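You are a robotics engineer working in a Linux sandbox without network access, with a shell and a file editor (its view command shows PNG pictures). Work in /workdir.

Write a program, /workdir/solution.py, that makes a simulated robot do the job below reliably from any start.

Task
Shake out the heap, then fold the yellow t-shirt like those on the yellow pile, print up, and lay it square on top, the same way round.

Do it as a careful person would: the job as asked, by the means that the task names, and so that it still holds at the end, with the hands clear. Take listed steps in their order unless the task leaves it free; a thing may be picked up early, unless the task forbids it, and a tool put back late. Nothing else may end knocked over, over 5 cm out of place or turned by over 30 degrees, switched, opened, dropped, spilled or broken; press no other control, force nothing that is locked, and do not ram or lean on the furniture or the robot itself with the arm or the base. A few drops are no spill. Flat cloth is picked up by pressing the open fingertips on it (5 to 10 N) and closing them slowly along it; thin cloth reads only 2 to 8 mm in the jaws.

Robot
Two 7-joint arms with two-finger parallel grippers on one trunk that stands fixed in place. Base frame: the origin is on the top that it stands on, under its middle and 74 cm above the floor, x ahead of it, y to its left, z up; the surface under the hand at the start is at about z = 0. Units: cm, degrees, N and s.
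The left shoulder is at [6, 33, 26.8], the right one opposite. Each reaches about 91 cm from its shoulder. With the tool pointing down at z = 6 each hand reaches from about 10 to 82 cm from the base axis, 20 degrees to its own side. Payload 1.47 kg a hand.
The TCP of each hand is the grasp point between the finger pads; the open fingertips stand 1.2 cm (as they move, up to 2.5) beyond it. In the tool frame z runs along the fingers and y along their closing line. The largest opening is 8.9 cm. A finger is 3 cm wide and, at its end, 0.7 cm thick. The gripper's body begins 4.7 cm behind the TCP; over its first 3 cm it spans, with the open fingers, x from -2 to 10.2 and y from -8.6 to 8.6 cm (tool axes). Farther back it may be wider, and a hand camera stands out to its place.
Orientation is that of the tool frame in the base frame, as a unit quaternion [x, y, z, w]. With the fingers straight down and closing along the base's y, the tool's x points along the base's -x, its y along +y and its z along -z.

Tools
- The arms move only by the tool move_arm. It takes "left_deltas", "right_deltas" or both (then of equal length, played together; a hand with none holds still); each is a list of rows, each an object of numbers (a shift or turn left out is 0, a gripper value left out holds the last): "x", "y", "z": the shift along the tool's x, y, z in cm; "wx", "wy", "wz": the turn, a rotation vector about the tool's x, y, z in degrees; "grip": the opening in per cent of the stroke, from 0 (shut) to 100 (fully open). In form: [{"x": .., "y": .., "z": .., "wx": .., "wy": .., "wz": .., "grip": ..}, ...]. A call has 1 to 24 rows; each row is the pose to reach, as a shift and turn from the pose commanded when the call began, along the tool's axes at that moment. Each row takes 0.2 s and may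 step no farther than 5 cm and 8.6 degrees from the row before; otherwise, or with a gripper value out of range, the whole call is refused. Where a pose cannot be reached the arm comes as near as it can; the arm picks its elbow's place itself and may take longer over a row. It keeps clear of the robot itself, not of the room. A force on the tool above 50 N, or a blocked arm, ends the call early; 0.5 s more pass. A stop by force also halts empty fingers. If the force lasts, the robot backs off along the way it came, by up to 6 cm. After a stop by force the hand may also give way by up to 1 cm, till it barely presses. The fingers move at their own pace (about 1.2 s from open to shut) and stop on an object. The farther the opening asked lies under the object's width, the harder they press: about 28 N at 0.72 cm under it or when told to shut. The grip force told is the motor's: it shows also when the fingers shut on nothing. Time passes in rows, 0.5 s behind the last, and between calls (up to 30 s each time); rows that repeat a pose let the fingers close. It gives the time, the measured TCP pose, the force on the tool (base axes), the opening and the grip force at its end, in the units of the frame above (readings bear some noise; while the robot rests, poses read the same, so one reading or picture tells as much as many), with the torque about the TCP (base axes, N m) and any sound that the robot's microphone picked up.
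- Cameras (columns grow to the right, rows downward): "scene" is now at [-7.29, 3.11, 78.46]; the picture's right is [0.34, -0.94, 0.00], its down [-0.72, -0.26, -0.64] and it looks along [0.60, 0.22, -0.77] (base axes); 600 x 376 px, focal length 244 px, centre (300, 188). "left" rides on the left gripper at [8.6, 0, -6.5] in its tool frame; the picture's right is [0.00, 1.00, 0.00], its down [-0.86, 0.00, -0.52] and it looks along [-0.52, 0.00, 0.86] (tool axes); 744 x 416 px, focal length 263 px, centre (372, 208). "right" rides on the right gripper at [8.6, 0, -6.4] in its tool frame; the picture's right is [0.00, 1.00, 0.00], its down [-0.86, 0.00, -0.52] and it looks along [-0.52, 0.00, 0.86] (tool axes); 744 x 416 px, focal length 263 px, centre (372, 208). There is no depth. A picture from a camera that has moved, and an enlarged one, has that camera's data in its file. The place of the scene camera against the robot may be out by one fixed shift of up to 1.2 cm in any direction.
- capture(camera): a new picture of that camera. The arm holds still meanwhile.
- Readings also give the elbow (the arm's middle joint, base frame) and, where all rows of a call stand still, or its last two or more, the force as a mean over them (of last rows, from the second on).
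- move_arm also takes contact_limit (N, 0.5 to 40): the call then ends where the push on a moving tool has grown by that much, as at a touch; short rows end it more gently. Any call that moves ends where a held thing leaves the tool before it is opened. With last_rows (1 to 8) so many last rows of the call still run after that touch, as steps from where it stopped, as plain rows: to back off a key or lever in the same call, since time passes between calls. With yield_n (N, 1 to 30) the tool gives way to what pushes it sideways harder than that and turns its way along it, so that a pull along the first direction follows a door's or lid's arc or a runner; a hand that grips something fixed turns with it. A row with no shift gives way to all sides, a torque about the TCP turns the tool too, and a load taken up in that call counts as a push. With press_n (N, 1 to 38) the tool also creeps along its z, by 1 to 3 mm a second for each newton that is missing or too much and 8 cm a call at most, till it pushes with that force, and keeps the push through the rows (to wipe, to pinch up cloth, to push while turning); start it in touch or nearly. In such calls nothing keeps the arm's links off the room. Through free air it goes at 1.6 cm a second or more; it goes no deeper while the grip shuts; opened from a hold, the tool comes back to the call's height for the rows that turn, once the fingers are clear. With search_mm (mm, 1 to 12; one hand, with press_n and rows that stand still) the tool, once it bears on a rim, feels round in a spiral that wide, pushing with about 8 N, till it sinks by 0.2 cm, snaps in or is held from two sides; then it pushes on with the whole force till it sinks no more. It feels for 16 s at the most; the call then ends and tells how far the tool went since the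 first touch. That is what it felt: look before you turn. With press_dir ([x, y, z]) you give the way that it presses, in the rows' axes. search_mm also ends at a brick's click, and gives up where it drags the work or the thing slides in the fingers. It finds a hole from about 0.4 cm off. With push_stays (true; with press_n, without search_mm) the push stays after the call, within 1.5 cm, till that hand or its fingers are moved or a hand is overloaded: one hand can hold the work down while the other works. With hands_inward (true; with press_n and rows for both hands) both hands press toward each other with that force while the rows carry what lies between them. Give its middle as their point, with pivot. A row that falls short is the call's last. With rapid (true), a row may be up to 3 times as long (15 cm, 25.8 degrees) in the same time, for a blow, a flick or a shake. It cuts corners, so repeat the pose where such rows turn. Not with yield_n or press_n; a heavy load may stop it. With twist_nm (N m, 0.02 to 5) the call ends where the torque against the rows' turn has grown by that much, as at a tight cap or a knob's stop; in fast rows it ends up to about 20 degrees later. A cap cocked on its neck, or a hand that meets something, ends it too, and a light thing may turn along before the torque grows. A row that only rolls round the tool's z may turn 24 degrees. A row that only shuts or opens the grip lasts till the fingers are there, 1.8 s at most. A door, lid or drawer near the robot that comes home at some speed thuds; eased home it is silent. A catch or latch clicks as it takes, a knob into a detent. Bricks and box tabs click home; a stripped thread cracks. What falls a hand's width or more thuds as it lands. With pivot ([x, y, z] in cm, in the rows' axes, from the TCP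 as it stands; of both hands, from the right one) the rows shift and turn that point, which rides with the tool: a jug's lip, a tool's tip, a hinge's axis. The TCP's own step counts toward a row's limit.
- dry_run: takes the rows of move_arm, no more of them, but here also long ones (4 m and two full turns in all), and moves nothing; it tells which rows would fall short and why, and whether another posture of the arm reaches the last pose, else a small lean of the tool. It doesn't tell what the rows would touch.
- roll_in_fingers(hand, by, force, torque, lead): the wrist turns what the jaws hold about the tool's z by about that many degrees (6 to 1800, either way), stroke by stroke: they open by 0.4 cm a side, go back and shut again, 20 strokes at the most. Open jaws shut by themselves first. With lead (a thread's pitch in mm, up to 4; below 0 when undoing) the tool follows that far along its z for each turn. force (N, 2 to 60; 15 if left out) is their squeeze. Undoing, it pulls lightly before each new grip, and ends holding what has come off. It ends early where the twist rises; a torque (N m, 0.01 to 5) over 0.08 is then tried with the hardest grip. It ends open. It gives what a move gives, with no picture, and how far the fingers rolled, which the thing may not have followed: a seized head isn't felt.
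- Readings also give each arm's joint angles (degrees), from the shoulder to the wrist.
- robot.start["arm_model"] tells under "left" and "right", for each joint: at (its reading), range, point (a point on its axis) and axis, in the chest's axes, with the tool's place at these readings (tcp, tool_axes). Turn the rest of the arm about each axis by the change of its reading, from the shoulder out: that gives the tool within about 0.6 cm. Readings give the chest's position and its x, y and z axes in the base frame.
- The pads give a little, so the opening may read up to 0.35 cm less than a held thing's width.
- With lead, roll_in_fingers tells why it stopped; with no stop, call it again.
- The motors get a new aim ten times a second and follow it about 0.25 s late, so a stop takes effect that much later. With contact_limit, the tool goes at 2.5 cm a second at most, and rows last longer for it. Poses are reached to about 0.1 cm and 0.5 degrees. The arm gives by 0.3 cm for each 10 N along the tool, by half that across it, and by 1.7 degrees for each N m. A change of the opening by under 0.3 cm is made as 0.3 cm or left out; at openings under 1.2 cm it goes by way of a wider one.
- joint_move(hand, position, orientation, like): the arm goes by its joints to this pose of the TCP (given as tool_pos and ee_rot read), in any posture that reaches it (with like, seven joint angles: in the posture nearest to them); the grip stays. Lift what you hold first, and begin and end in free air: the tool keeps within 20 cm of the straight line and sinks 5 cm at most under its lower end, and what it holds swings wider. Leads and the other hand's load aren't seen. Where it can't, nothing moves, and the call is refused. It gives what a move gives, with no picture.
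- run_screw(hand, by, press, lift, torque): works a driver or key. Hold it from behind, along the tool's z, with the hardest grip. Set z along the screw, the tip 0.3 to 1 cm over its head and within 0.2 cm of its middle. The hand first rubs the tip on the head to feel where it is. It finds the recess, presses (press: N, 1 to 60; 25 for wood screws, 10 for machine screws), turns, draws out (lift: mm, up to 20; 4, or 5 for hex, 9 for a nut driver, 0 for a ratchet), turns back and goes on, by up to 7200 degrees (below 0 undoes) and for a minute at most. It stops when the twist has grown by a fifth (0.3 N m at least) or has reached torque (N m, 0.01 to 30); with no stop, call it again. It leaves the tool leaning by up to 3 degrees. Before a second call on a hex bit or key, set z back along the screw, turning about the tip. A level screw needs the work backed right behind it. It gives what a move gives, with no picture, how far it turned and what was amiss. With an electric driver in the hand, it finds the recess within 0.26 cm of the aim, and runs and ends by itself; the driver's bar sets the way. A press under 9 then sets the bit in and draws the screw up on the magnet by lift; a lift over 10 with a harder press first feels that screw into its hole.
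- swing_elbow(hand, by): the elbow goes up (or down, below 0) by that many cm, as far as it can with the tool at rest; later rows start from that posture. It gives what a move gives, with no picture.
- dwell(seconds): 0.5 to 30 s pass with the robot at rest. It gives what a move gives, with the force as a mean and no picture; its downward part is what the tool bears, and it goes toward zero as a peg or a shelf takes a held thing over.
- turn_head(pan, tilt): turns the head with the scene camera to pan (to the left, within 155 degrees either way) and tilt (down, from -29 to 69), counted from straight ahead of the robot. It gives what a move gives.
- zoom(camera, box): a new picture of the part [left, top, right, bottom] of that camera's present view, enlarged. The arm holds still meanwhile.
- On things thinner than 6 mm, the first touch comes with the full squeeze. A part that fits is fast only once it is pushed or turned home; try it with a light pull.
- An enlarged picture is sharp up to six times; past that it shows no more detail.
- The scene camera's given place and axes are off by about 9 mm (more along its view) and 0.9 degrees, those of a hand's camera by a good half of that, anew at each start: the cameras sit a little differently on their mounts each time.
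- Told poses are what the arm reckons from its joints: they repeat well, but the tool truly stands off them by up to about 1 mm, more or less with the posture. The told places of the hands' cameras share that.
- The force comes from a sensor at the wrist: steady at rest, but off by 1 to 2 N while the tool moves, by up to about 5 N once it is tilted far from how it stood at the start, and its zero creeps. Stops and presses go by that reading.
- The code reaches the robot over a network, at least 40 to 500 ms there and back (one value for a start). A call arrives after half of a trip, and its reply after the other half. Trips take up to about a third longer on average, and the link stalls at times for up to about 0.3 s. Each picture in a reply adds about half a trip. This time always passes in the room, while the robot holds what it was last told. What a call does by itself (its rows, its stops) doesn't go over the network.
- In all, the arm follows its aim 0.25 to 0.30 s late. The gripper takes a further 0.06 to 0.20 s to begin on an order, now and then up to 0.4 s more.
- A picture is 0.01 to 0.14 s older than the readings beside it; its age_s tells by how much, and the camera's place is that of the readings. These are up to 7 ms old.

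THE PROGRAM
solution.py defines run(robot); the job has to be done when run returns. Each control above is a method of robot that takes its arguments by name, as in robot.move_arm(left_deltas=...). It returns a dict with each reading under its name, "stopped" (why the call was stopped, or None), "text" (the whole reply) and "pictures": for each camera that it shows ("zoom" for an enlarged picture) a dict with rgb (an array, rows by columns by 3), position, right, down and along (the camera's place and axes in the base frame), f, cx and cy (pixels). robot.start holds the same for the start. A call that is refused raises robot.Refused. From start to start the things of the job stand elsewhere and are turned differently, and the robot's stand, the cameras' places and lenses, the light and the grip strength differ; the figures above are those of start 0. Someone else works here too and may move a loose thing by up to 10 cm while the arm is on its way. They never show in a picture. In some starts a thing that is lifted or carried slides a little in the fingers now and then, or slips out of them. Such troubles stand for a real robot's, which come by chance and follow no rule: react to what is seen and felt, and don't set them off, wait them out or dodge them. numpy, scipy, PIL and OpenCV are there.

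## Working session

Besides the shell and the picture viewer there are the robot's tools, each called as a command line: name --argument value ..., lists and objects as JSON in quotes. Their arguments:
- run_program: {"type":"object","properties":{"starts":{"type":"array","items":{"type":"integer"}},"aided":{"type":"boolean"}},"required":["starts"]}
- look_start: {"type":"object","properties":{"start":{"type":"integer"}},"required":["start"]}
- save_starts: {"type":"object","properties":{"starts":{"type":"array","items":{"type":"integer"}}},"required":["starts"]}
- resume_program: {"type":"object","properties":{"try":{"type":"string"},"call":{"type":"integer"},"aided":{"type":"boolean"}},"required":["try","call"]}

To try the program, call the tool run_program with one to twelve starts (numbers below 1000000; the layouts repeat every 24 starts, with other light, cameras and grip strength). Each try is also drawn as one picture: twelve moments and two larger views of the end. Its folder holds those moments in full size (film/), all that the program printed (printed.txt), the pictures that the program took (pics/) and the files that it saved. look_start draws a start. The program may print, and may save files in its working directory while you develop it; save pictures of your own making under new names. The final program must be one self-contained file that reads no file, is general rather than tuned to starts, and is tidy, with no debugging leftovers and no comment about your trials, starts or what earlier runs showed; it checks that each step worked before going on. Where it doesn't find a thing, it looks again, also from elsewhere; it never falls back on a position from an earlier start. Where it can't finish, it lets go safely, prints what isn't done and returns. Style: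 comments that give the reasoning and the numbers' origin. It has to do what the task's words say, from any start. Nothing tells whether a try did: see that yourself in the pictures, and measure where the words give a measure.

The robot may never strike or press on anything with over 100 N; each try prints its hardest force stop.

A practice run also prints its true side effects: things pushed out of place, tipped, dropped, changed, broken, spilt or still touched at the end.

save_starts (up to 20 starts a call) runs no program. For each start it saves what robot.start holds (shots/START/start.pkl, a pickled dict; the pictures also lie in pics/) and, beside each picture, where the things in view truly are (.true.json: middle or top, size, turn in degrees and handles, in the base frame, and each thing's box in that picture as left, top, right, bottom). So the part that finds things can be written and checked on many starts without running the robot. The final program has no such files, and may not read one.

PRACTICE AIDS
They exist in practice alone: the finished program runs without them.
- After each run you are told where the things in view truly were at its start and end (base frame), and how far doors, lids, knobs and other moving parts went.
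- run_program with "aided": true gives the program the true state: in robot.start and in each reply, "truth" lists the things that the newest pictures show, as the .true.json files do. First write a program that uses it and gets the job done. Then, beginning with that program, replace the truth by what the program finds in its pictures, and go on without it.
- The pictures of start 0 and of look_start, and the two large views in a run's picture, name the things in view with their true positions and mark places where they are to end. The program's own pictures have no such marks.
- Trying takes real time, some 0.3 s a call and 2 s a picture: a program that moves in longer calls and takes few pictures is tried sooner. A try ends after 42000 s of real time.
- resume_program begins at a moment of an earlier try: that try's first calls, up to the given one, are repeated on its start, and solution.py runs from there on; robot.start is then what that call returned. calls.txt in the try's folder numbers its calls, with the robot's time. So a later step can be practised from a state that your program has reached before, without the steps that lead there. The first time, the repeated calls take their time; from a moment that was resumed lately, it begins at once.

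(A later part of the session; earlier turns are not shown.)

```bash
cd /workdir; cat src/c_arm.py
```

```text
# -------------------------------------------------------------------- motion

ENOUGH = 3.0    # more clearance than this earns nothing: the room is known to about 2 cm
TOO_TIGHT = -0.6  # the balls stand out of the real arm by about this much
TIP = 2.6       # height of the TCP when nearly shut fingertips touch the table
HOVER = 12.0    # from here a hand camera sees 9 cm all round the coming grip
AJAR = 45       # per cent: 4 cm between the fingertips
STROKE = 0.089  # cm of opening for each per cent

Ways = namedtuple("Ways", "paths joints rooms costs")
Plan = namedtuple("Plan", "worth room paths")


def merit(clearance):
    return np.minimum(clearance, ENOUGH) + 4 * np.minimum(clearance - 1, 0)


def need(clearance):
    if clearance < TOO_TIGHT:
        raise Trouble("there is no room for the arms there")


def standing(joints):
    return Ways(np.zeros((1, 1, 6)), joints[None, None], vec(99), vec(0))


def foreseen(room, hand, paths, joints, load=()):
    """What paths would bring that set out from these joints. An arm that stands too tight
    already may still move, so long as that gets no worse."""
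    joints = joints_along(hand, paths, joints)
    rooms = room.clearance(hand, paths, joints, load)
    lengths = norm(np.diff(paths[..., :3], axis=1)).sum(1)
    return Ways(paths, joints, rooms[:, 1:].min(-1) - np.minimum(rooms[:, 0], 0), lengths / 40)


def best_together(choices):
    """Picks one way for each hand, out of hand -> Ways, so that the arms also keep apart."""
    left, right = (Ways(*(field[np.argsort(ways.costs - merit(ways.rooms))[:20]] for field in ways))
                   for ways in (choices[LEFT], choices[RIGHT]))
    rooms, gaps = np.minimum.outer(left.rooms, right.rooms), gaps_between(left.joints, right.joints)
    worths = merit(np.minimum(rooms, gaps)) - np.add.outer(left.costs, right.costs) + 0.1 * np.minimum(gaps - 10, 0)
    i, j = np.unravel_index(np.argmax(worths), worths.shape)
    # The robot guards its arms against each other, so a near miss there does no harm.
    return Plan(worths[i, j], min(rooms[i, j], max(gaps[i, j], gaps[i, j] / 4)), {LEFT: left.paths[i], RIGHT: right.paths[j]})


def ways_to_work(room, hand, points, closing, slack, roll=0.0, holding=None):
    """The ways to pinch at the first point and carry on through the others, with the jaws
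    closing along the given headings or up to slack degrees off them. The tool may tip
    about the closing line, which keeps both fingertips on the table; roll is a further lean.
    holding is the pose and the joints of a hand that has its grip already."""
    points = np.asarray(points, float)
    yaws = np.broadcast_to(closing, len(points)) + 90.0
    yaws = yaws - 180 * np.round(np.mean(yaws - bearing(hand, points)) / 180)
    kinds = np.array(list(product((-180, 0, 180), np.arange(-slack, slack + 1, 15), (0, -10, 10, -20, 20))), float)
    yaws = yaws + kinds[:, :1] + kinds[:, 1:2]
    winding = abs(yaws - bearing(hand, points)).max(1)
    kinds, yaws = (a[winding <= max(180, winding.min())] for a in (kinds, yaws))
    paths = np.concatenate([np.broadcast_to(points, yaws.shape + (3,)), yaws[..., None],
                            kinds[:, 2, None, None] * along(yaws) + roll], -1)
    paths[:, 1:] = within_reach(hand, paths[:, 1:])
    costs = abs(kinds[:, 1]) / 50 + (kinds[:, 2] / 14) ** 2
    start, joints = raised(paths[:, :1], HOVER - TIP), None
    if holding:
        start[:], joints = holding
        paths[:, :1] = start
        costs = costs + abs(paths[:, 1, 3] - start[:, 0, 3]) / 60
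    fine = np.concatenate([start, subdivide(paths, 3), raised(paths[:, -1:], HOVER - TIP)], 1)
    joints = joints_along(hand, fine, joints)
    return Ways(paths, joints, room.clearance(hand, fine, joints).min(-1), costs)


def plan_pair(room, works):
    """Shares two works (arguments of ways_to_work) out to the hands."""
    return max((best_together({hand: ways_to_work(room, hand, *work) for hand, work in zip(order, works)})
                for order in (HANDS, HANDS[::-1])), key=lambda plan: plan.worth)


def leans_between(start, goal, t, yaws):
    """Leans that blend from one pose's to another's while they turn with the tool."""
    first, last = (complex(*p[4:]) * np.exp(1j * np.radians(yaws - p[3])) for p in (start, goal))
    blend = first + t * (last - first)
    return np.stack([blend.real, blend.imag], -1)


def paths_between(hand, start, goal):
    """Paths through free air: straight or round the shoulder, level or over a rise."""
    t = np.linspace(0, 1, 17)[:, None]
    swell = np.minimum(1, 4 * np.minimum(t, 1 - t))[:, 0]
    straight = start + t * (goal - start)
    straight[:, 4:] = leans_between(start, goal, t[:, 0], straight[:, 3])
    ends, centre = np.array([start, goal]), SHOULDER[hand][:2]
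    angles = np.interp(t[:, 0], (0, 1), bearing(hand, ends))
    radii = np.interp(t[:, 0], (0, 1), norm(ends[:, :2] - centre))
    paths = []
    rounds = [(None, 0), (0, 0), (15, -15), (17, -12), (19, -8), (20, 0), (22, 0), (24, 0), (28, 0), (36, 0)]
    for (radius, lean), level in product(rounds, (None, min(start[2], goal[2]), 22, 32, 42, 50)):
        path = straight.copy()
        if radius is not None:
            path[:, :2] = centre + along(angles) * (radii + swell * (radius - radii) * (radius > 0))[:, None]
            path[:, 4:] += along(angles) * (lean * swell)[:, None]
        if level is not None:
            path[:, 2] += swell * (max(level, min(start[2], goal[2])) - path[:, 2])
        paths.append(path)
    paths = np.array(paths)
    paths[:, 1:-1] = within_reach(hand, paths[:, 1:-1])
    return paths


def paths_round(hand, start, goal):
    """Paths that draw in, swing round the shoulder with the hand flat to it, and go out again.
    So hand and load fit between the arm's own base and the mast, which are 25 cm apart.
    Higher than the base there is room for other turns of the hand."""
    ends, centre = np.array([start, goal]), SHOULDER[hand][:2]
    angles = bearing(hand, ends)
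    polar = np.c_[angles, norm(ends[:, :2] - centre), ends[:, 2], ends[:, 3] - angles, (0, 1), (1, 1)]
    stops = []
    flat = product((16.5, 19, 22), (0, 32, 44), (90, -90), (0.05, 0.3), (0, 1))
    high = product((16.5, 20, 25), (52,), (-140, -40, 0, 40, 140), (0.05, 0.3), (1,))
    for radius, level, side, early, leaning in (*flat, *high):
        swing = polar + np.outer((early, -early), polar[1] - polar[0])
        swing[:, [1, 2, 3, 5]] = radius, max(level, ends[:, 2].min()), side, leaning
        stops.append([polar[0], swing[0], swing.mean(0), swing[1], polar[1]])
    angle, radius, z, yaw, t, leaning = np.moveaxis(subdivide(np.array(stops), 4), -1, 0)
    paths = np.dstack([centre + along(angle) * radius[..., None], z, angle + yaw,
                       leans_between(start, goal, t, angle + yaw) * leaning[..., None]])
    paths[:, 1:-1] = within_reach(hand, paths[:, 1:-1])
    return paths


def joint_way(room, hand, start, goal, other, load=()):
    """A way from some joints to a pose, past the other arm, in legs over each of which the joints
    turn evenly. Gives its room and its stops. The stock ways keep the elbow up; where they are
    tight, their stops are moved at random, round by round, and the best are kept."""
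    other = balls_of(OTHER[hand], other)

    def judge(stops):
        joints = subdivide(np.insert(stops, 0, start, 1), 5)
        tcp, upward = tcp_of(hand, joints), links(hand, joints)[1][..., 6, 2, :]
        apart = (cdist(balls_of(hand, joints).reshape(-1, 3), other) - RADII).min(1).reshape(tcp.shape[:2] + (-1,)) - RADII
        rooms = np.minimum(room.clearance(hand, tcp, joints, load), apart.min(-1))
        rooms = rooms[:, 1:] - np.minimum(rooms[:, :1], 0)
        # joint_move lets the tool stray by 20 cm from the straight line and sink by 5 cm.
        lowest = np.minimum(tcp[:, :-1:5, 2], tcp[:, 5::5, 2]).repeat(5, 1)
        lowest = np.maximum(lowest, min(tcp[0, 0, 2], goal[2]))
        rooms = np.min([rooms, 17 - norm(tcp - subdivide(tcp[:, ::5], 5))[:, 1:], 2 * (3.5 + tcp[:, 1:, 2] - lowest)], 0)
        turning = abs(np.diff(joints[:, ::5], axis=1)).max(2)
        # A load should keep hanging the same way from the jaws.
        tilted = norm(upward - np.linspace(upward[0, 0], upward[0, -1], upward.shape[1])) ** 2
        costs = turning.sum(1) / 200 + (turning > 0).sum(1) / 3 + len(load) * (tilted.max(1) + tilted.mean(1))
        return rooms.min(1), merit(rooms.min(1)) + merit(rooms).mean(1) - costs

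    here, last = poses_of(hand, start), elbow_up(hand, goal)
    postures = elbow_up(hand, np.r_[paths_between(hand, here, goal), paths_round(hand, here, goal)][:, [4, 5, 8, 11, 12, 16]])
    stops = np.concatenate([postures[:1, [5] * 4], *(postures[:, k] for k in ([2, 5, 5, 5], [1, 3, 5, 5], [0, 2, 4, 5]))])
    rooms, worths = judge(stops)
    if load or rooms[worths.argmax()] < min(ENOUGH, room.clearance(hand, goal, last, load) - 0.3):
        random = np.random.default_rng(0)
        for spread in np.geomspace(9, 1.5, 24):
            best = stops[np.argsort(-worths)[:8]]
            moved = np.repeat(best, 15, 0)
            moved[:, :3] += spread * random.normal(size=(len(moved), 3, 7)) * (random.random((len(moved), 3, 1)) < 0.5)
            stops = np.r_[best, moved]
            rooms, worths = judge(stops)
    stops = stops[worths.argmax()]
    return rooms[worths.argmax()], stops[norm(np.diff(stops, axis=0, prepend=np.inf)) > 0]


class Arms:
    """Moves the arms and keeps the newest readings."""

    def __init__(self, robot, room):
        self.robot, self.room, self.last = robot, room, robot.start

    def call(self, control, **arguments):
        try:
            reply = getattr(self.robot, control)(**arguments)
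        except self.robot.Refused as refusal:
            raise Trouble(f"{control} was refused: {refusal}") from None
        if "left_tool_pos" in reply:
            self.last = reply
        return reply

    def reading(self, hand, name):
        return np.array(self.last[f"{hand}_{name}"], float)

    def axes(self, hand):
        return Rotation.from_quat(self.reading(hand, "ee_rot")).as_matrix()

    def pose(self, hand):
        return pose_of(hand, self.reading(hand, "tool_pos"), self.axes(hand), self.joints(hand)[6])

    def joints(self, hand):
        return self.reading(hand, "joint angles") * JOINT_SENSE[hand]

    def holds(self, hand):
        """Empty jaws read 0; two layers of this cloth read 0.2 cm and more."""
        return 0.1 < self.reading(hand, "gripper_width") < 2.2

    def play(self, tracks, grips=None, **options):
        """Runs hand -> poses, one a row. grips: hand -> an opening, or one for each row."""
        count = len(next(iter(tracks.values())))
        for first in range(0, count, 24):
            arguments, fast = dict(options), False
            for hand, track in tracks.items():
                part, axes = track[first:first + 24], self.axes(hand)
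                turns = Rotation.from_matrix(axes.T @ tool_axes(part))
                rows = np.c_[(part[:, :3] - self.reading(hand, "tool_pos")) @ axes, turns.as_rotvec(degrees=True)]
                steps = np.diff(rows, axis=0, prepend=0)
                fast = fast or norm(steps[:, :3]).max() > 4.7 or norm(steps[:, 3:]).max() > 8.2
                rows = [dict(zip(("x", "y", "z", "wx", "wy", "wz"), row.tolist())) for row in rows]
                if grips and hand in grips:
                    for row, grip in zip(rows, np.broadcast_to(np.array(grips[hand], float), count)[first:]):
                        if not np.isnan(grip):
                            row["grip"] = float(grip)
                arguments[hand + "_deltas"] = rows
            if fast:
                arguments["rapid"] = True
            self.check_stop(self.call("move_arm", **arguments))

    def check_stop(self, reply):
        """Any stop but for a slip means that something stands nearer than it was seen."""
        if reply["stopped"]:
            if "left the tool" not in reply["stopped"]:
                self.room.doubt = min(self.room.doubt + 1, 3)
            raise Trouble(f"a move was stopped: {reply['stopped']}")

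    def paced(self, paths, step, turn=None):
        """Rows along hand -> path, evenly spaced by at most step cm and turn degrees."""
        turn = turn or (7.5 if step < 4.7 else 22.0)
        fine, effort = {}, 1e-6
        for hand, path in paths.items():
            fine[hand] = subdivide(np.vstack([self.pose(hand), path]), 6)
            turns = Rotation.from_matrix(tool_axes(fine[hand]))
            effort = np.max(np.broadcast_arrays(effort, norm(np.diff(fine[hand][:, :3], axis=0)) / step,
                                                np.degrees((turns[:-1].inv() * turns[1:]).magnitude()) / turn), 0)
        spent = np.r_[0, np.cumsum(effort)]
        marks = np.linspace(0, spent[-1], int(np.ceil(spent[-1])) + 1)[1:]
        return {hand: np.stack([np.interp(marks, spent, c) for c in path.T], -1) for hand, path in fine.items()}

    def foresee(self, hand, paths, load=()):
        return foreseen(self.room, hand, paths, self.joints(hand), load)

    def follow(self, paths, step=4.5, turn=None, grips=None, exact=2.0):
        tracks = self.paced(paths, step, turn)
        for hand, track in tracks.items():
            path = subdivide(np.vstack([self.pose(hand), track]), 2)[None]
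            if self.foresee(hand, path).rooms[0] < TOO_TIGHT:
                self.raise_elbow(hand, 1)
                need(self.foresee(hand, path).rooms[0] + 0.5)
        self.play(tracks, grips)
        for hand, track in tracks.items():
            if norm(self.pose(hand)[:3] - track[-1, :3]) > exact:
                raise Trouble(f"the {hand} arm fell short")

    def sidestep(self, paths):
        """The paths, shifted all alike by up to 6 cm if that makes room."""
        shifts = np.array([np.r_[x, y, np.zeros(4)] for x, y in product((0, -2, 2, -4, 4, -6, 6), repeat=2)])
        tries = {hand: within_reach(hand, path + shifts[:, None]) for hand, path in paths.items()}
        rooms = [self.foresee(hand, subdivide(np.insert(ways, 0, self.pose(hand), 1), 3)).rooms for hand, ways in tries.items()]
        best = np.argmax(merit(np.min(rooms, 0) + 1) - norm(shifts) / 3)
        return {hand: ways[best] for hand, ways in tries.items()}

    def raise_elbow(self, hand, slack):
        lack = links(hand, elbow_up(hand, self.pose(hand)))[0][3, 2] - self.reading(hand, "elbow")[2]
        if lack > slack:
            self.check_stop(self.call("swing_elbow", hand=hand, by=float(lack)))

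    def as_they_stand(self):
        return {hand: standing(self.joints(hand)) for hand in HANDS}

    def row_plan(self, goals, load):
        """Rows for all hands at once. They serve only where no elbow wanders sideways."""
        choices = self.as_they_stand()
        for hand, goal in goals.items():
            ways, posture = self.foresee(hand, paths_between(hand, self.pose(hand), goal), load), elbow_up(hand, goal)
            wander = norm(links(hand, ways.joints[:, -1])[0][:, 3] - links(hand, posture)[0][3])
            wound = abs(ways.joints[:, -1] - posture).max(-1)
            choices[hand] = ways._replace(rooms=np.where((wander < 10) & (wound < 50), ways.rooms, -9))
        return best_together(choices)

    def joint_plan(self, goals, load):
        """Joint moves for one hand after the other: their room, and their (hand, joints) stops."""
        plans = []
        for order in permutations(goals):
            now, rooms, moves = {hand: self.joints(hand) for hand in HANDS}, [], []
            for hand in order:
                clear, stops = joint_way(self.room, hand, now[hand], goals[hand], now[OTHER[hand]], load)
                now[hand] = stops[-1]
                rooms.append(clear)
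                moves += [(hand, stop) for stop in stops]
            plans.append((min(rooms), moves))
            if min(rooms) >= ENOUGH:
                break
        return max(plans, key=lambda plan: plan[0])

    def joint_move(self, hand, joints):
        """Where the robot finds no way by its joints, the tool takes the same way in rows."""
        path = poses_of(hand, np.linspace(self.joints(hand), joints, 7)[1:])
        try:
            reply = self.call("joint_move", hand=hand, position=path[-1, :3].tolist(),
                              orientation=Rotation.from_matrix(tool_axes(path[-1])).as_quat().tolist(),
                              like=(joints * JOINT_SENSE[hand]).tolist())
        except Trouble:
            self.follow({hand: path}, 4.0, 12.0)
            self.raise_elbow(hand, 6)
        else:
            self.check_stop(reply)

    def travel(self, goals, load=()):
        """Takes one hand or both through free air to their goals, ending with the elbows up, as
        all plans count on that: in rows, or by the joints where that leaves more room."""
        rows = self.row_plan(goals, load)
        clear, moves = self.joint_plan(goals, load) if rows.room < ENOUGH else (-99, [])
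        need(max(rows.room, clear))
        if rows.room >= max(min(clear - 0.5, ENOUGH), TOO_TIGHT):
            # Fast rows cut corners, so they need room, and they would swing a load.
            step, turn = (4.0, 12.0) if load else (float(np.clip(3 * rows.room, 4.5, 10)), 20.0)
            self.follow({hand: rows.paths[hand][1:] for hand in goals}, step, turn)
        else:
            for move in moves:
                self.joint_move(*move)

    def rest_pose(self, hand):
        """Ahead of its shoulder and high, the arm hides nothing of the table's middle."""
        spots = np.array([pose(hand, SHOULDER[hand][:2] + 23 * along(-SIDE[hand] * a), 32) for a in (0, 10, 20, 30)])
        return spots[np.argmax(np.minimum(self.room.clearance_at(hand, spots), ENOUGH + 1))]

    def park(self, hands=HANDS):
        goals = {hand: self.rest_pose(hand) for hand in hands}
        goals = {hand: goal for hand, goal in goals.items() if norm(goal[:3] - self.pose(hand)[:3]) > 1}
        if goals:
            self.travel(goals)

    def pinch(self, grips, opening, draws):
        """Sets the open fingertips on the cloth at hand -> pose, presses with 7 N and shuts them.
        Meanwhile each hand slides by its draw, which can keep one finger in its place."""
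        self.follow({h: [raised(p, 3.5), raised(p, 0.7)] for h, p in grips.items()}, 2.5, grips=dict.fromkeys(grips, opening))
        press, rows = {"press_n": 7}, {}
        if len(grips) == 1:
            press["press_dir"] = (-UP @ self.axes(*grips)).tolist()
        for _ in range(3):
            self.call("move_arm", **press, **{hand + "_deltas": [{}] * 3 for hand in grips})
            if all(self.reading(hand, "force")[2] > 3 for hand in grips):
                break
        for hand in grips:
            x, y, z = (draws[hand] @ self.axes(hand)).tolist()
            rows[hand + "_deltas"] = [{"x": x * t, "y": y * t, "z": z * t, "grip": opening * (1.0 - shut)}
                                      for t, shut in ((0.15, 0.25), (0.4, 0.5), (0.65, 0.75), (0.9, 1), (1, 1), (1, 1))]
        self.call("move_arm", **press, **rows)

    def check_hold(self, hands):
        for hand in hands:
            if not self.holds(hand):
                raise Trouble(f"the {hand} hand holds no cloth")

    def let_go(self, hands, opening=AJAR):
        """Opens where the hands are, then draws those that are low straight up out of the cloth."""
        rise = np.outer(vec(0.1, 0.2, 0.3, 0.5, 2.0, 5.0, 9.0), vec(0, 0, 1, 0, 0, 0))
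        self.play({h: self.pose(h) + rise * (self.pose(h)[2] < 20) for h in hands}, dict.fromkeys(hands, opening))
```

```bash
cd /workdir; sed -n 1,330p src/d_job.py
```

```text
# ---------------------------------------------------------------------- the job

PILE_TOP = 4.1
PACKET_LENGTH = 22.7


def tuck(frame, ends, way, lifts, floor, stretch=1.0):
    """Both hands' works for a fold between two points of the crease; way points to the flap."""
    half_jaw = AJAR * STROKE / 2
    tracks = []
    for end, lift in zip(ends, lifts):
        ahead, z = np.transpose([(0, 0), (-3, 4), (-lift - 2, lift), (2 - lift, lift - 2), (-1.5, floor + 1.4), (1, floor)])
        tracks.append(np.c_[end + (ahead[:, None] - half_jaw) * way, TIP + z])
    gap = tracks[1] - tracks[0]
    span = norm(gap[0]) * (1 + stretch / 40 * vec(0, 1, 1, 1, 1, 0.5))
    spread = (span - norm(gap))[:, None] / 2 * unit(gap[0])
    return [(frame.world(track), heading(way @ frame.axes), 15) for track in (tracks[0] - spread, tracks[1] + spread)]


def side_tuck(frame, side, hem=0.0, shoulder=41.6):
    ends = [vec(side * crease_x(y), y) for y in (hem + 1.8, shoulder - 1.8)]
    return tuck(frame, ends, vec(side, 0), (10.0, 14.5), 0.9)


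def half_tuck(frame, sides=(-8.2, 8.2), y=LENGTH - PACKET_LENGTH, lift=LENGTH - PACKET_LENGTH):
    return tuck(frame, [vec(x + k * 1.8, y) for k, x in zip((1, -1), sides)], vec(0, -1), (lift, lift), 1.8, 0.0)


def all_tucks(frame, sides=(1, -1)):
    return [side_tuck(frame, k) for k in sides] + [half_tuck(frame)]


# The ways to hold a packet by its fold: the tool's yaw, and how far it is tipped about the closing line.
HOLDS = np.array(list(product((90, -90), (0, 10, -10, 20, -20, 30, -30, 40, -40))), float)


def packet_ways(room, hand, fold, stops, scales):
    """For each hold, the poses that take the shut fingertips through stops (ahead of the fold,
    height, lean toward the collar). Where room is short the leans are scaled down, at a cost."""
    yaws = fold.angle + HOLDS[:, :1]
    upright = tool_axes(np.c_[np.zeros((len(HOLDS), 3)), yaws, HOLDS[:, 1:] * along(yaws[:, 0])])
    ahead, z, lean = np.transpose(stops)
    turns = np.outer(lean * np.array(scales), np.r_[fold.axes[0], 0])
    axes = Rotation.from_rotvec(turns, degrees=True).as_matrix() @ upright[:, None]
    tcp = np.tile(fold.world(np.c_[0 * z, ahead, z]), (len(scales), 1)) - TIP * axes[..., 2]
    paths = pose_of(hand, tcp.reshape(-1, 3), axes.reshape(-1, 3, 3), 0).reshape(-1, len(stops), 6)
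    paths[..., 3] = np.degrees(np.unwrap(np.radians(paths[..., 3])))
    fine = subdivide(paths, 2)
    rooms = room.clearance(hand, fine, joints_along(hand, fine)).min(-1).reshape(len(HOLDS), -1)
    worths = merit(rooms) - 8 * (1 - np.mean(scales, 1))
    best = np.arange(len(HOLDS)) * len(scales) + worths.argmax(1)
    return Plan(worths.max(1), rooms.ravel()[best], paths[best])


def lifting_ways(room, hand, fold, floor):
    bite, lean, g = Style.bite, Style.up_lean, Style.grip_lean * (floor == 0)
    depth = PACKET_LENGTH - bite
    mid = (g + lean) / 2
    stops = [(bite, floor + 0.5, g), (bite + 0.3, floor + 3, (g + mid) / 2), (bite + 1.5, floor + 6, lean), (bite + 0.2 * depth, floor + 0.55 * depth, lean),
             (bite + 0.55 * depth, floor + 0.95 * depth, lean), (bite + 0.7 * depth, PILE_TOP + depth + 4, lean)]
    return packet_ways(room, hand, fold, stops, [[1] + [k] * 5 for k in (1, 0.7, 0.4, 0)])


def laying_ways(room, hand, fold, floor):
    lean, end = Style.lean, Style.bite - 0.5
    depth, last = PACKET_LENGTH - Style.bite, min(lean, 45)
    back = end + depth + Style.overhang - 2.5 * np.sin(np.radians(lean))
    stops = [(back, PILE_TOP + depth + 4, Style.up_lean), (back, floor + depth + 3, lean), (back, floor + depth - 0.5, lean),
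             (end + 0.5 * depth - 0.5, floor + Style.low * depth - 1, lean), (end + 2.5, floor + 3.8, last), (end, floor + 1.4, last), (end - 4, floor + 3.5, last)]
    return packet_ways(room, hand, fold, stops, [np.r_[a, a, a, (a + b) / 2, b, b, b] for a, b in ((1, 1), (1, 0.6), (1, 0.2), (0.6, 0.6), (0.6, 0), (0, 0))])


def carry_plan(up, down):
    """The tool holds the packet alike at both ends, so that it hangs straight."""
    worths = np.minimum(up.worth, down.worth) + 0.3 * (up.worth + down.worth) - (HOLDS[:, 1] / 16) ** 2
    best = worths.argmax()
    return Plan(worths[best], min(up.room[best], down.room[best]), (up.paths[best], down.paths[best]))


def lay_profile(depth):
    """(ahead, z) from shaking to lying, for cloth that hangs `depth` cm from the fingertips.
    It touches down at a shallow slope, so the lowest edge trails instead of tucking under,
    and is drawn a little at the end to pull it smooth."""
    top = depth + TIP + 3
    return np.array([[depth / 2, top + 10], [depth + 3, top], [depth - 5, top - 7], [3, TIP + 2.2], [0, TIP + 0.8]])


HEM_SPAN, HEM_DEPTH = 26.5, LENGTH - 2.5  # between the hands, and hanging from them
NARROW = 30
LOAD = [(k * 6.0, depth, 4.0) for k in (1, -1) for depth in (5, 14)]


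class Layout:
    """Finds places on the table where the cloth has room and the hands can do their work."""

    CELL = 3

    def __init__(self, room, things):
        self.room = room
        self.grid = lattice(np.arange(-18, 85, self.CELL), np.arange(-60, 62, self.CELL))
        self.free = np.minimum(room.free(self.grid), norm(self.grid[..., None, :] - things).min(-1) - 4)
        self.reach = {}
        for hand, high in product(HANDS, (False, True)):
            rooms = []
            for turn in (-100, 0, 100) if high else (-120, -60, 0, 60, 120):
                poses = np.concatenate([at_height(self.grid, 46.0 if high else TIP),
                                        bearing(hand, self.grid)[..., None] + turn, 0 * self.grid], -1)
                rooms.append(room.clearance_at(hand, within_reach(hand, poses) if high else poses))
            self.reach[hand, high] = np.maximum(np.max(rooms, 0), -10)

    def value(self, layer, points):
        cells = np.moveaxis((points[..., :2] - self.grid[0, 0]) / self.CELL, -1, 0)
        return ndimage.map_coordinates(layer, cells, order=1, cval=-20)

    def places(self, cloth, tasks, angles, hands=HANDS):
        """For each angle the best frame and its room. cloth: local points that must lie on free
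        table; tasks: pairs of lists of local points, one list for each hand."""
        origins = lattice(np.arange(4, 70, 1.5), np.arange(-44, 46, 1.5)).reshape(-1, 2)
        found = []
        for angle in angles:
            turned = Frame((0, 0), angle)

            def reached(hand, points):
                return np.min([self.value(self.reach[hand, p[2] > 25], origins + p[:2]) for p in turned.world(points)], 0)

            rooms = [self.value(self.free, origins + p) for p in turned.world(cloth)]
            for first, second in tasks:
                rooms.append(np.max([np.minimum(reached(h, first), reached(OTHER[h], second)) for h in hands], 0))
            # Of places that are all roomy enough, the one with the most room all round is taken.
            rooms = np.array(rooms)
            best = np.argmax(np.minimum(rooms.min(0), ENOUGH + 2) + 0.1 * np.minimum(rooms, 12).mean(0))
            found.append((rooms[:, best].min(), Frame(origins[best], angle)))
        return found

    def flat_places(self):
        """Frames for the open shirt, with what each is worth to the folds that follow."""
        tasks = [[work[0][[0, 2, -1]] for work in fold] for fold in all_tucks(Frame((0, 0), 90))]
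        tasks.append([np.insert(lay_profile(HEM_DEPTH)[[1, -1]], 0, k * HEM_SPAN / 2, 1) for k in (1, -1)])
        found = []
        for clear, frame in self.places(PATTERN.outline[::20], tasks, np.arange(-180, 180, 15)):
            if clear > -1:
                worths = [plan_pair(self.room, fold).worth for fold in all_tucks(frame)]
                found.append((min(merit(clear), *worths) + 0.3 * np.mean(worths), frame))
        return found


class Job:
    def __init__(self, robot):
        self.first_pictures = list(robot.start["pictures"].values())
        self.room = find_room(self.first_pictures)
        self.arms = Arms(robot, self.room)
        self.head, self.offsets = None, [np.zeros(2)]
        self.pile = self.pile_hand = self.layout = self.flat_places = None
        self.done = []  # what was done to the shirt since it was last shaken out

    # ---- looking

    def picture(self, camera):
        return self.arms.call("capture", camera=camera)["pictures"][camera]

    def scene(self, pan, tilt):
        if self.head != (pan, tilt):
            self.arms.call("turn_head", pan=pan, tilt=tilt)
            self.head = pan, tilt
        return self.picture("scene")

    def look_down(self, hand, centre, z, size):
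        """The patch at a place, seen by a hand's camera from just high enough to show all of it:
        clear of the fingers the camera sees from 7 degrees one side of straight down to 42 the other."""
        height = z + size / 1.02
        views = np.array([pose(hand, centre + (0.39 * (height - z) - 8.6) * along(yaw), height - 6.5, yaw)
                          for yaw in np.arange(0, 360, 20)])
        views = np.r_[views, within_reach(hand, views)]
        worths = merit(self.room.clearance_at(hand, views)) - abs(views[:, 3] - bearing(hand, views)) / 200
        self.arms.travel({hand: views[np.argmax(worths)]})
        seen = patches(self.picture(hand), self.room, z)
        return min(seen, key=lambda patch: norm(patch.centre - centre) - patch.area / 30, default=None)

    @staticmethod
    def nearer_hand(point):
        return min(HANDS, key=lambda hand: norm(point - SHOULDER[hand][:2]))

    def measure_packet(self, hand, centre, z):
        """Looks at a folded shirt from above, again if it is not in the middle of the view."""
        for _ in range(3):
            patch = self.look_down(hand, centre, z, 38)
            if patch is None:
                break
            if not patch.cut and norm(patch.centre - centre) < 4:
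                return Packet(patch)
            centre = patch.centre
        raise Trouble("no folded shirt is seen there")

    def survey(self):
        """Finds the pile and what else lies on the table."""
        self.arms.park()
        pictures = [self.picture(hand) for hand in HANDS] + [self.scene(pan, 58) for pan in (-115, -55, 0)]
        self.room = self.arms.room = find_room(self.first_pictures + pictures)
        things = [other_things(picture, self.room) for picture in pictures]
        seen = [patch for picture in pictures for patch in patches(picture, self.room, PILE_TOP)]
        for patch in sorted(seen, key=lambda p: -p.box()[3] - min(len(p.printed()), 200) / 1000):
            hand = self.nearer_hand(patch.centre)
            try:
                pile = self.measure_packet(hand, patch.centre, PILE_TOP)
            except Trouble:
                continue
            if pile.fill > 0.9:
                things += [pile.patch.points[::23], pile.patch.outline[::6], other_things(pile.patch.picture, self.room)]
                self.pile, self.pile_hand, self.layout = pile, hand, Layout(self.room, np.concatenate(things))
                down, self.flat_places = laying_ways(self.room, hand, self.pile_fold(), PILE_TOP), []
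                for worth, frame in self.layout.flat_places():
                    up = lifting_ways(self.room, hand, Frame(frame.world((0, LENGTH - PACKET_LENGTH)), frame.angle), 0.0)
                    self.flat_places.append((worth + 0.5 * carry_plan(up, down).worth, frame))
                self.arms.park()
                return
        raise Trouble("the yellow pile was not found")

    def trued(self, picture):
        """A picture of the head's camera, shifted by what the hands' cameras found it to be off."""
        offset = np.median(self.offsets, 0)
        return dict(picture, position=picture["position"] + np.r_[offset, 0], offset=offset)

    def off_pile(self, points):
        """How far points lie outside the pile's rectangle (negative: inside)."""
        return (abs(self.pile.local(points)) - (self.pile.width / 2, self.pile.length / 2)).max(-1)

    def look(self):
        """The loose shirt as the head sees it, enlarged; None if it is nowhere beside the pile."""
        for pan, tilt in ((0, 58), (40, 58), (-40, 58), (0, 40), (-90, 62), (-140, 58), (100, 62)):
            picture = self.trued(self.scene(pan, tilt))
            loose = [p for p in patches(picture, self.room, 0.5) if p.area * np.mean(self.off_pile(p.points) > 5) > 60]
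            if loose and not loose[0].cut:
                pixels = project(picture, at_height(loose[0].outline, 0.5))
                box = np.r_[np.maximum(pixels.min(0) - 12, 0), np.minimum(pixels.max(0) + 12, picture["rgb"].shape[1::-1])]
                enlarged = self.arms.call("zoom", camera="scene", box=box.astype(int).tolist())["pictures"]["zoom"]
                return min(patches(self.trued(enlarged), self.room, 0.5) + loose[:1],
                           key=lambda p: norm(p.centre - loose[0].centre) + 3 * (p is loose[0]))
        return None

    # ---- gripping

    def take(self, patch, paths, opening=AJAR, anchored=False, floor=0.0, near=9.0, alike=False):
        """Pinches at the start of each path. From just above, each hand's camera corrects the
        place; these corrections are returned. A hand that comes up empty tries farther in."""
        arms = self.arms
        draws = {h: anchored * unit(path[1, :2] - path[0, :2]) * opening * STROKE / 2 for h, path in paths.items()}
        starts = {hand: shifted(path[0], -draws[hand]) for hand, path in paths.items()}
        arms.travel({hand: raised(start, HOVER - TIP) for hand, start in starts.items()})
        shifts = {hand: self.correction(patch, hand, start[:2], near) for hand, start in starts.items()}
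        if alike:
            shifts = dict.fromkeys(shifts, np.mean(list(shifts.values()), 0))
        empty = list(paths)
        for deeper in (0.0, 1.0, 2.0):
            grips = {h: shifted(raised(starts[h], floor), shifts[h] + deeper * patch.inward(starts[h][:2], 5.0)[0]) for h in empty}
            arms.pinch(grips, opening, {hand: np.r_[draw, 0] for hand, draw in draws.items()})
            empty = [hand for hand in empty if not arms.holds(hand)]
            if not empty:
                return shifts
            arms.let_go(empty, opening)
        raise Trouble("the cloth would not be pinched")

    def correction(self, patch, hand, point, near):
        shift, agreement = realign(patch, self.picture(hand), point, near)
        if agreement < 0.85 or abs(shift).max() > 6:
            raise Trouble("the cloth is not where it was seen")
        if "offset" in patch.picture:
            self.offsets.append(patch.picture["offset"] + shift)
        return shift

    @staticmethod
    def rim_grip(patch, point):
        """Just inside the rim, closing across it: that takes the edge and little else."""
        point = patch.outline[np.argmin(norm(patch.outline - point))]
        inward = patch.inward(point, 3.5)[0]
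        return point + 1.6 * inward, heading(inward)

    def shake(self, tops, times):
        beat = vec(-11, -11, 0, 0)
        self.arms.play({h: top + np.outer(np.tile(beat, times), vec(0, 0, 1, 0, 0, 0)) for h, top in tops.items()})

    # ---- opening the heap

    def trail_plan(self, patch, tip, hand):
        """A way to lift the shirt by one tip and draw it out toward that hand's own side."""
        point, closing = self.rim_grip(patch, tip)
        idle = standing(elbow_up(OTHER[hand], self.arms.rest_pose(OTHER[hand])))
        task = [(0, 0, 12), (0, 50, 58)], [(0, 30, TIP), (0, 46, TIP)]
        cloth = list(product((-9, 0, 9), (10, 20, 30, 40, 52))) + [(0, 0)]
        plans = []
        for clear, frame in self.layout.places(cloth, [task], -90 * SIDE[hand] + vec(-20, -10, 0, 10, 20), [hand]):
            points = np.r_[at_height([point, point], vec(TIP, 16)), frame.world([(0, 36, 66), (0, 52, 57), (0, 0, 12)])]
            # The tool turns with the arm, as a twist does no harm to cloth hanging from one tip.
            turn = bearing(hand, points) - bearing(hand, point)
            plan = best_together({hand: ways_to_work(self.room, hand, points, closing + turn, 45), OTHER[hand]: idle})
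            plans.append(Plan(plan.worth + merit(clear), plan.room, {hand: plan.paths[hand]}))
        return max(plans, key=lambda plan: plan.worth)

    def trail(self, patch, paths):
        """Lifts, shakes and draws out the shirt. What hung lowest then lies farthest from the hand."""
        (hand, path), = paths.items()
        self.take(patch, paths)
        self.arms.follow({hand: path[1:3]}, 11, exact=8)
        self.shake({hand: path[2]}, 2)
        self.arms.follow({hand: path[3]}, 7, exact=8)
        self.arms.follow({hand: path[4]})
        self.arms.check_hold([hand])
        patch = self.look()
        if patch is None:
            raise Trouble("the shirt is not in view")
        return hand, patch, patch.farthest(lambda p: norm(p - path[4, :2]))

    def shake_out(self, patch):
        """Hung from any point, a shirt's lowest point is one of its corners, and hung from that,
        the corner across from it. Ends with the shirt laid down from these two."""
        arms, heaped = self.arms, patch.area < 500
        if heaped:
            patch = self.look_down(self.nearer_hand(patch.centre), patch.centre, 1.0, 34) or patch
            arms.park([OTHER[self.nearer_hand(patch.centre)]])
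            tips = sorted(patch.tips(), key=lambda tip: patch.inward(tip, 6.0)[1])
        else:
            # What hung lowest between two hands is a corner already.
            a, b = patch.ends()
            tips = sorted(patch.tips(), key=lambda tip: -abs(Frame(a, heading(b - a)).local(tip)[0]))
        plans = [self.trail_plan(patch, tip, self.nearer_hand(patch.centre if heaped else tip)) for tip in tips[:3]]
        plan = max(plans, key=lambda plan: min(plan.room, 1.0), default=Plan(0, -9, None))
        if plan.room < TOO_TIGHT:
            self.fetch(patch)
            return
```

```bash
cd /workdir; sed -n 330,640p src/d_job.py
```

```text
            return
        for count in range(3):
            hand, patch, tip = self.trail(patch, plan.paths)
            held = arms.pose(hand)
            # From corner to corner the shirt reaches 43 cm and more from under the raised hand.
            if count == 2 or (count >= heaped and norm(tip - held[:2]) > 41):
                break
            plan = self.trail_plan(patch, tip, OTHER[hand])
            need(plan.room)
            arms.let_go([hand])
            arms.park([hand])
        paths = self.spread_plan([self.rim_grip(patch, tip), (held[:2], held[3] - 90)], hand)
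        self.take(patch, {OTHER[hand]: paths[OTHER[hand]]})
        self.spread(paths, 2)
        self.done = ["heap"]

    def fetch(self, patch):
        """Brings a shirt from the pile or from a corner of the table to its middle."""
        arms = self.arms
        if patch is None:
            point, floor = self.pile.origin, PILE_TOP + 1.0
        else:
            points = patch.points[::7]
            point = points[np.argmax(np.minimum(np.minimum(-patch.outside(points), self.off_pile(points) - 2), 4)
                                     + np.minimum(self.room.free(points), 12) / 3)]
            floor = 1.0
        hand = self.nearer_hand(point)
        ways = ways_to_work(self.room, hand, at_height([point, point], vec(floor + TIP, 36)), 0, 90)
        best = np.argmax(merit(ways.rooms) - ways.costs / 4)
        need(ways.rooms[best])
        grip, top = ways.paths[best]
        arms.travel({hand: raised(grip, HOVER - TIP)})
        arms.pinch({hand: grip}, 65, {hand: np.zeros(3)})
        arms.check_hold([hand])
        self.done = []
        arms.follow({hand: top})
        self.set_down(hand)

    def set_down(self, hand):
        arms = self.arms
        spot = pose(hand, vec(34, 6 * SIDE[hand]), 36)
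        arms.travel({hand: spot}, [(0, 10, 4)])
        arms.follow({hand: raised(spot, -27)}, 7)
        arms.let_go([hand])
        arms.park()

    @staticmethod
    def carry_works(grips, frame, sign, span, depth, slack):
        """Both hands' ways from their grips up to the shaking and down into a frame;
        sign tells on which side of the frame the first grip ends."""
        (a, _), (b, _) = grips
        turn = wrap(heading(sign * frame.axes[0]) - heading(a - b))
        profile = lay_profile(depth)
        middle = ((a + b) / 2 + frame.world((0, profile[0, 0]))) / 2
        works = []
        for k, (point, closing) in zip((1, -1), grips):
            halfway = middle + k * along(heading(a - b) + turn / 2) * norm(a - b) / 2
            points = np.r_[at_height([point, point, halfway], vec(TIP, 14, 0.7 * profile[0, 1])),
                           frame.world(np.insert(profile, 0, k * sign * span / 2, 1))]
            works.append((points, closing + turn * np.r_[0, 0, 0.5, np.ones(len(profile))], slack))
        return works, turn

    def best_carry(self, candidates, holder=None):
        """candidates: (worth of the place, works, turn). Plans the likeliest few in full.
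        holder is the hand that has the second grip already."""
        plans = []
        for place, works, turn in sorted(candidates, key=lambda c: abs(c[2]) / 60 - c[0])[:30]:
            if len(plans) >= 7 and max(plan.room for plan in plans) > 0:
                break
            if holder:
                holding = self.arms.pose(holder), self.arms.joints(holder)
                plan = best_together({OTHER[holder]: ways_to_work(self.room, OTHER[holder], *works[0]),
                                      holder: ways_to_work(self.room, holder, *works[1], holding=holding)})
            else:
                plan = plan_pair(self.room, works)
            plans.append(plan._replace(worth=place + plan.worth - abs(turn) / 90))
        plan = max(plans, key=lambda plan: (plan.room > TOO_TIGHT, plan.worth), default=Plan(0, -9, None))
        need(plan.room)
        return plan.paths

    def spread_plan(self, grips, holder=None, span=None, liking=0.0):
        span, depth = span or float(np.clip(norm(grips[0][0] - grips[1][0]) + 5, 30, 50)), 33.0
        lay = [np.insert(lay_profile(depth)[[1, -1]], 0, k * span / 2, 1) for k in (1, -1)]
        regrip = [[(k * 14, depth - 5, TIP), (k * span / 2, 0, TIP)] for k in (1, -1)]
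        rim = subdivide(np.array([(0, -8), (8, -8), (span / 2 + 2, 0), (span / 2, 14), (14, depth), (0, depth)]), 2)
        angles = np.r_[-45:46:15, 150:211:15]
        candidates = []
        for (clear, frame), sign in product(self.layout.places(np.r_[rim, rim * (-1, 1)], [lay, regrip], angles), (1, -1)):
            works, turn = self.carry_works(grips, frame, sign, span, depth, 60)
            if abs(turn) < 150 and clear > -2:
                # Drawn toward the robot, the far end lies where it is best seen and reached.
                candidates.append((merit(clear) - abs(wrap(frame.angle)) / 180 + liking * sign, works, turn))
        return self.best_carry(candidates, holder)

    def spread(self, paths, shakes):
        """Lifts the shirt by both grips, draws it taut, shakes it and lays it down."""
        arms = self.arms
        outward = {hand: unit(paths[hand][3, :2] - paths[OTHER[hand]][3, :2]) for hand in HANDS}
        planned = norm(paths[LEFT][3, :2] - paths[RIGHT][3, :2])
        span = min(norm(arms.pose(LEFT)[:2] - arms.pose(RIGHT)[:2]), planned)

        def at_span(index):
            return {hand: shifted(paths[hand][index], outward[hand] * (span - planned) / 2) for hand in HANDS}

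        arms.follow({hand: np.r_[paths[hand][1:3], [top]] for hand, top in at_span(3).items()}, 9)
        # The cloth gives about 1 cm a newton, and a pinch holds at least 5 N.
        while True:
            arms.check_hold(HANDS)
            pull = -np.mean([arms.reading(hand, "force")[:2] @ outward[hand] for hand in HANDS])
            if pull > 1.0 or span > planned + 6:
                break
            span += 2.5 if planned > 35 else 1.5
            arms.follow(at_span(3))
        span -= np.clip(pull - 0.8, 0, 2.5) * planned / 60
        if shakes:
            self.shake(at_span(3), shakes)
        laying = arms.sidestep(at_span(slice(4, None)))
        arms.follow({hand: path[0] for hand, path in laying.items()}, 7)
        arms.follow({hand: path[1:] for hand, path in laying.items()})
        arms.check_hold(HANDS)
        arms.let_go(HANDS)
        arms.park()

    def by_hem(self, patch, body):
        """Lays the shirt from its hem corners into a place for folding. It is turned over if it
        lies open without showing its print; under a collar flap the print cannot be told."""
        inset, grips = NARROW * STROKE / 2 - 0.4, []
        for k in (1, -1):
            way = unit(vec(k, -1))
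            corner = patch.rim_from(body, HEM_CORNER * (k, 1) - 6 * way, way)
            grips.append((body.world(corner - inset * way), heading(way @ body.axes)))
        face_down = patch.rim_from(body, vec(0, 20), vec(0, 1))[1] > 37 and len(patch.printed()) < FULL_PRINT / 3
        candidates = []
        for (worth, frame), sign in product(self.flat_places, (1, -1)):
            works, turn = self.carry_works(grips, Frame(frame.world((0, 1)), frame.angle), sign, HEM_SPAN, HEM_DEPTH, 30)
            if abs(turn) < 150:
                candidates.append((worth + 5 * sign * (-1 if face_down else 1), works, turn))
        paths = self.best_carry(candidates)
        self.take(patch, paths, NARROW)
        self.spread(paths, 0)

    def by_sleeves(self, patch, tips, span):
        face_down = len(patch.printed()) < FULL_PRINT / 3
        paths = self.spread_plan([self.rim_grip(patch, tip) for tip in tips], span=span - 5, liking=2 if face_down else -2)
        self.take(patch, paths)
        self.spread(paths, 1)

    def by_diagonal(self, patch, corners):
        paths = self.spread_plan([self.rim_grip(patch, corner) for corner in corners])
        self.take(patch, paths)
        self.spread(paths, 2)

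    def open_further(self, patch):
        """Lays the shirt down once more, from the best two corners that it shows; False if there are none."""
        done, body, shirt = self.done, find_hem(patch), Shirt(patch)
        known = shirt.misfit < 2.4
        tops = known and done[-2:] != ["sleeves"] * 2 and shirt.top_grips()
        # What the hem's corners have left crooked, though print up, lies at the hem itself.
        again = done[-1] == "hem" and tops and len(patch.printed()) > FULL_PRINT
        if body and not again and done[-3:] != ["hem"] * 3:
            done.append("hem")
            self.by_hem(patch, body)
            return True
        if tops:
            done.append("sleeves")
            self.by_sleeves(patch, *tops)
            return True
        for k in (1, -1):
            corners = [shirt.free_corner(point) for point in (HEM_CORNER * (k, 1), SLEEVE_TIP * (-k, 1))]
            if known and all(corner is not None for corner in corners) and done[-1] != "diagonal":
                done.append("diagonal")
                self.by_diagonal(patch, corners)
                return True
        return False

    # ---- folding

    def fold_once(self, patch, works, floor, near, step=3.0):
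        plan = plan_pair(self.room, works)
        need(plan.room)
        shifts = self.take(patch, plan.paths, AJAR, True, floor, near, alike=True)
        paths = {hand: shifted(path, shifts[hand]) for hand, path in plan.paths.items()}
        self.arms.follow({hand: path[1:3] for hand, path in paths.items()}, 4.0)
        self.arms.follow({hand: path[3:] for hand, path in paths.items()}, step)
        self.arms.check_hold(HANDS)
        self.arms.let_go(HANDS, NARROW)

    def fold_side(self, shirt):
        k, patch = shirt.open_sides[0], shirt.patch
        hem, shoulder = (patch.rim_from(shirt, vec(k * crease_x(y), y), vec(0, way))[1] for y, way in ((8, -1), (34, 1)))
        self.done.append("side")
        self.fold_once(patch, side_tuck(shirt, k, hem, shoulder), 0.0, 11.0)
        self.arms.park()

    def fold_across(self, shirt):
        patch, y = shirt.patch, shirt.neck - PACKET_LENGTH
        sides = [patch.rim_from(shirt, vec(0, y), vec(k, 0))[0] for k in (-1, 1)]
        self.done.append("across")
        self.fold_once(patch, half_tuck(shirt, sides, y, y), 0.3, 26.0, Style.tuck_step)
        self.arms.park([OTHER[self.pile_hand]])
        return self.measure_packet(self.pile_hand, shirt.world((0, y + PACKET_LENGTH / 2)), 1.5)

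    def respread(self, packet):
        """Hangs the packet from both ends of its fold and lays it down again, which drops pleats out."""
        sides = [packet.patch.rim_from(packet.fold, vec(0, 3), vec(k, 0))[0] for k in (-1, 1)]
        self.fold_once(packet.patch, half_tuck(packet.fold, sides, 1.0, PACKET_LENGTH - 1), 0.3, 14.0)
        self.arms.park([OTHER[self.pile_hand]])
        return self.measure_packet(self.pile_hand, packet.origin, 1.5)

    # ---- stacking

    def pile_fold(self):
        return Frame(self.pile.world((0, -PACKET_LENGTH / 2)), self.pile.angle)

    def move_packet(self, patch, source, floor, goal, goal_floor):
        arms, hand = self.arms, self.pile_hand
        plan = carry_plan(lifting_ways(self.room, hand, source, floor), laying_ways(self.room, hand, goal, goal_floor))
        need(plan.room)
        up, down = plan.paths
        # The inner finger keeps its place on the packet while the outer one sweeps the fold in.
        closing = tool_axes(up[0])[:, 1]
        draw = closing * np.sign(closing[:2] @ source.axes[1]) * (1, 1, -1) * Style.opening * STROKE / 2
        start = up[0] - np.r_[draw, 0, 0, 0]
        arms.travel({hand: raised(start, HOVER - TIP)})
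        shift = self.correction(patch, hand, source.origin, 12.0) if patch else np.zeros(2)
        arms.pinch({hand: shifted(start, shift)}, Style.opening, {hand: draw})
        arms.check_hold([hand])
        self.peek("gripped")
        arms.follow({hand: shifted(up[1:], shift)}, 3.5)
        arms.check_hold([hand])
        self.peek("lifted")
        arms.travel({hand: down[0]}, LOAD)
        arms.check_hold([hand])
        arms.follow({hand: down[:2]}, 3.5)
        self.peek("over")
        arms.follow({hand: down[2:-1]}, Style.lay_step)
        # The lower finger stays clear of the pile as the jaws open, and is drawn out level.
        rise = 0.3 + 1.6 * abs(arms.axes(hand)[2, 1])
        back, z = np.transpose([(0.2, 0.3 * rise), (0.5, 0.7 * rise), (1, rise), (1.3, rise), (2.3, rise + 0.5), (3.5, rise + 0.7),
                                (4.7, rise + 1.2), (5, 5.5), (5, 9.5)])
        arms.play({hand: arms.pose(hand) + np.c_[np.outer(-back, goal.axes[1]), z, np.zeros((len(z), 3))]}, {hand: 36})

    def stack(self, packet):
        self.done.append("stack")
        self.move_packet(packet.patch, packet.fold, 0.0, self.pile_fold(), PILE_TOP)

    # ---- the whole

    def recover(self):
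        """Sets down whatever is held, and clears the view."""
        arms = self.arms
        low = [hand for hand in HANDS if arms.pose(hand)[2] < 16]
        high = [hand for hand in HANDS if arms.holds(hand) and hand not in low]
        if low + high[1:]:
            arms.let_go(low + high[1:])
        arms.park([hand for hand in HANDS if hand not in high[:1]])
        if high:
            self.done = []
            self.set_down(high[0])

    def step(self):
        """Looks at the shirt and does the next thing to it. True once it lies on the pile."""
        patch = self.look()
        if patch is None and "stack" not in self.done:
            raise Trouble("the shirt is not in view")
        if patch is None or self.off_pile(patch.points).min() < -5:
            self.fetch(patch)
            return False
        shirt = FaceUp(patch)
        if self.done and self.done.count("side") < 4 and self.foldable(shirt):
            if shirt.open_sides:
                self.fold_side(shirt)
                return False
            self.pile = self.measure_packet(self.pile_hand, self.pile.origin, PILE_TOP)
            self.stack(self.fold_across(shirt))
            return True
        if not 0 < len(self.done) < 8 or not self.open_further(patch):
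            self.shake_out(patch)
        return False

    def foldable(self, shirt):
        return not shirt.flaw and all(plan_pair(self.room, works).room > TOO_TIGHT for works in all_tucks(shirt, shirt.open_sides))

    def work(self):
        self.survey()
        troubled = False
        for _ in range(30):
            try:
                if troubled:
                    self.recover()
                troubled = False
                if self.step():
                    return
            except Trouble as trouble:
                print("trying again:", trouble)
                troubled = True
        raise Trouble("the shirt is not folded and on the pile")

    def peek(self, tag):
        pass
```

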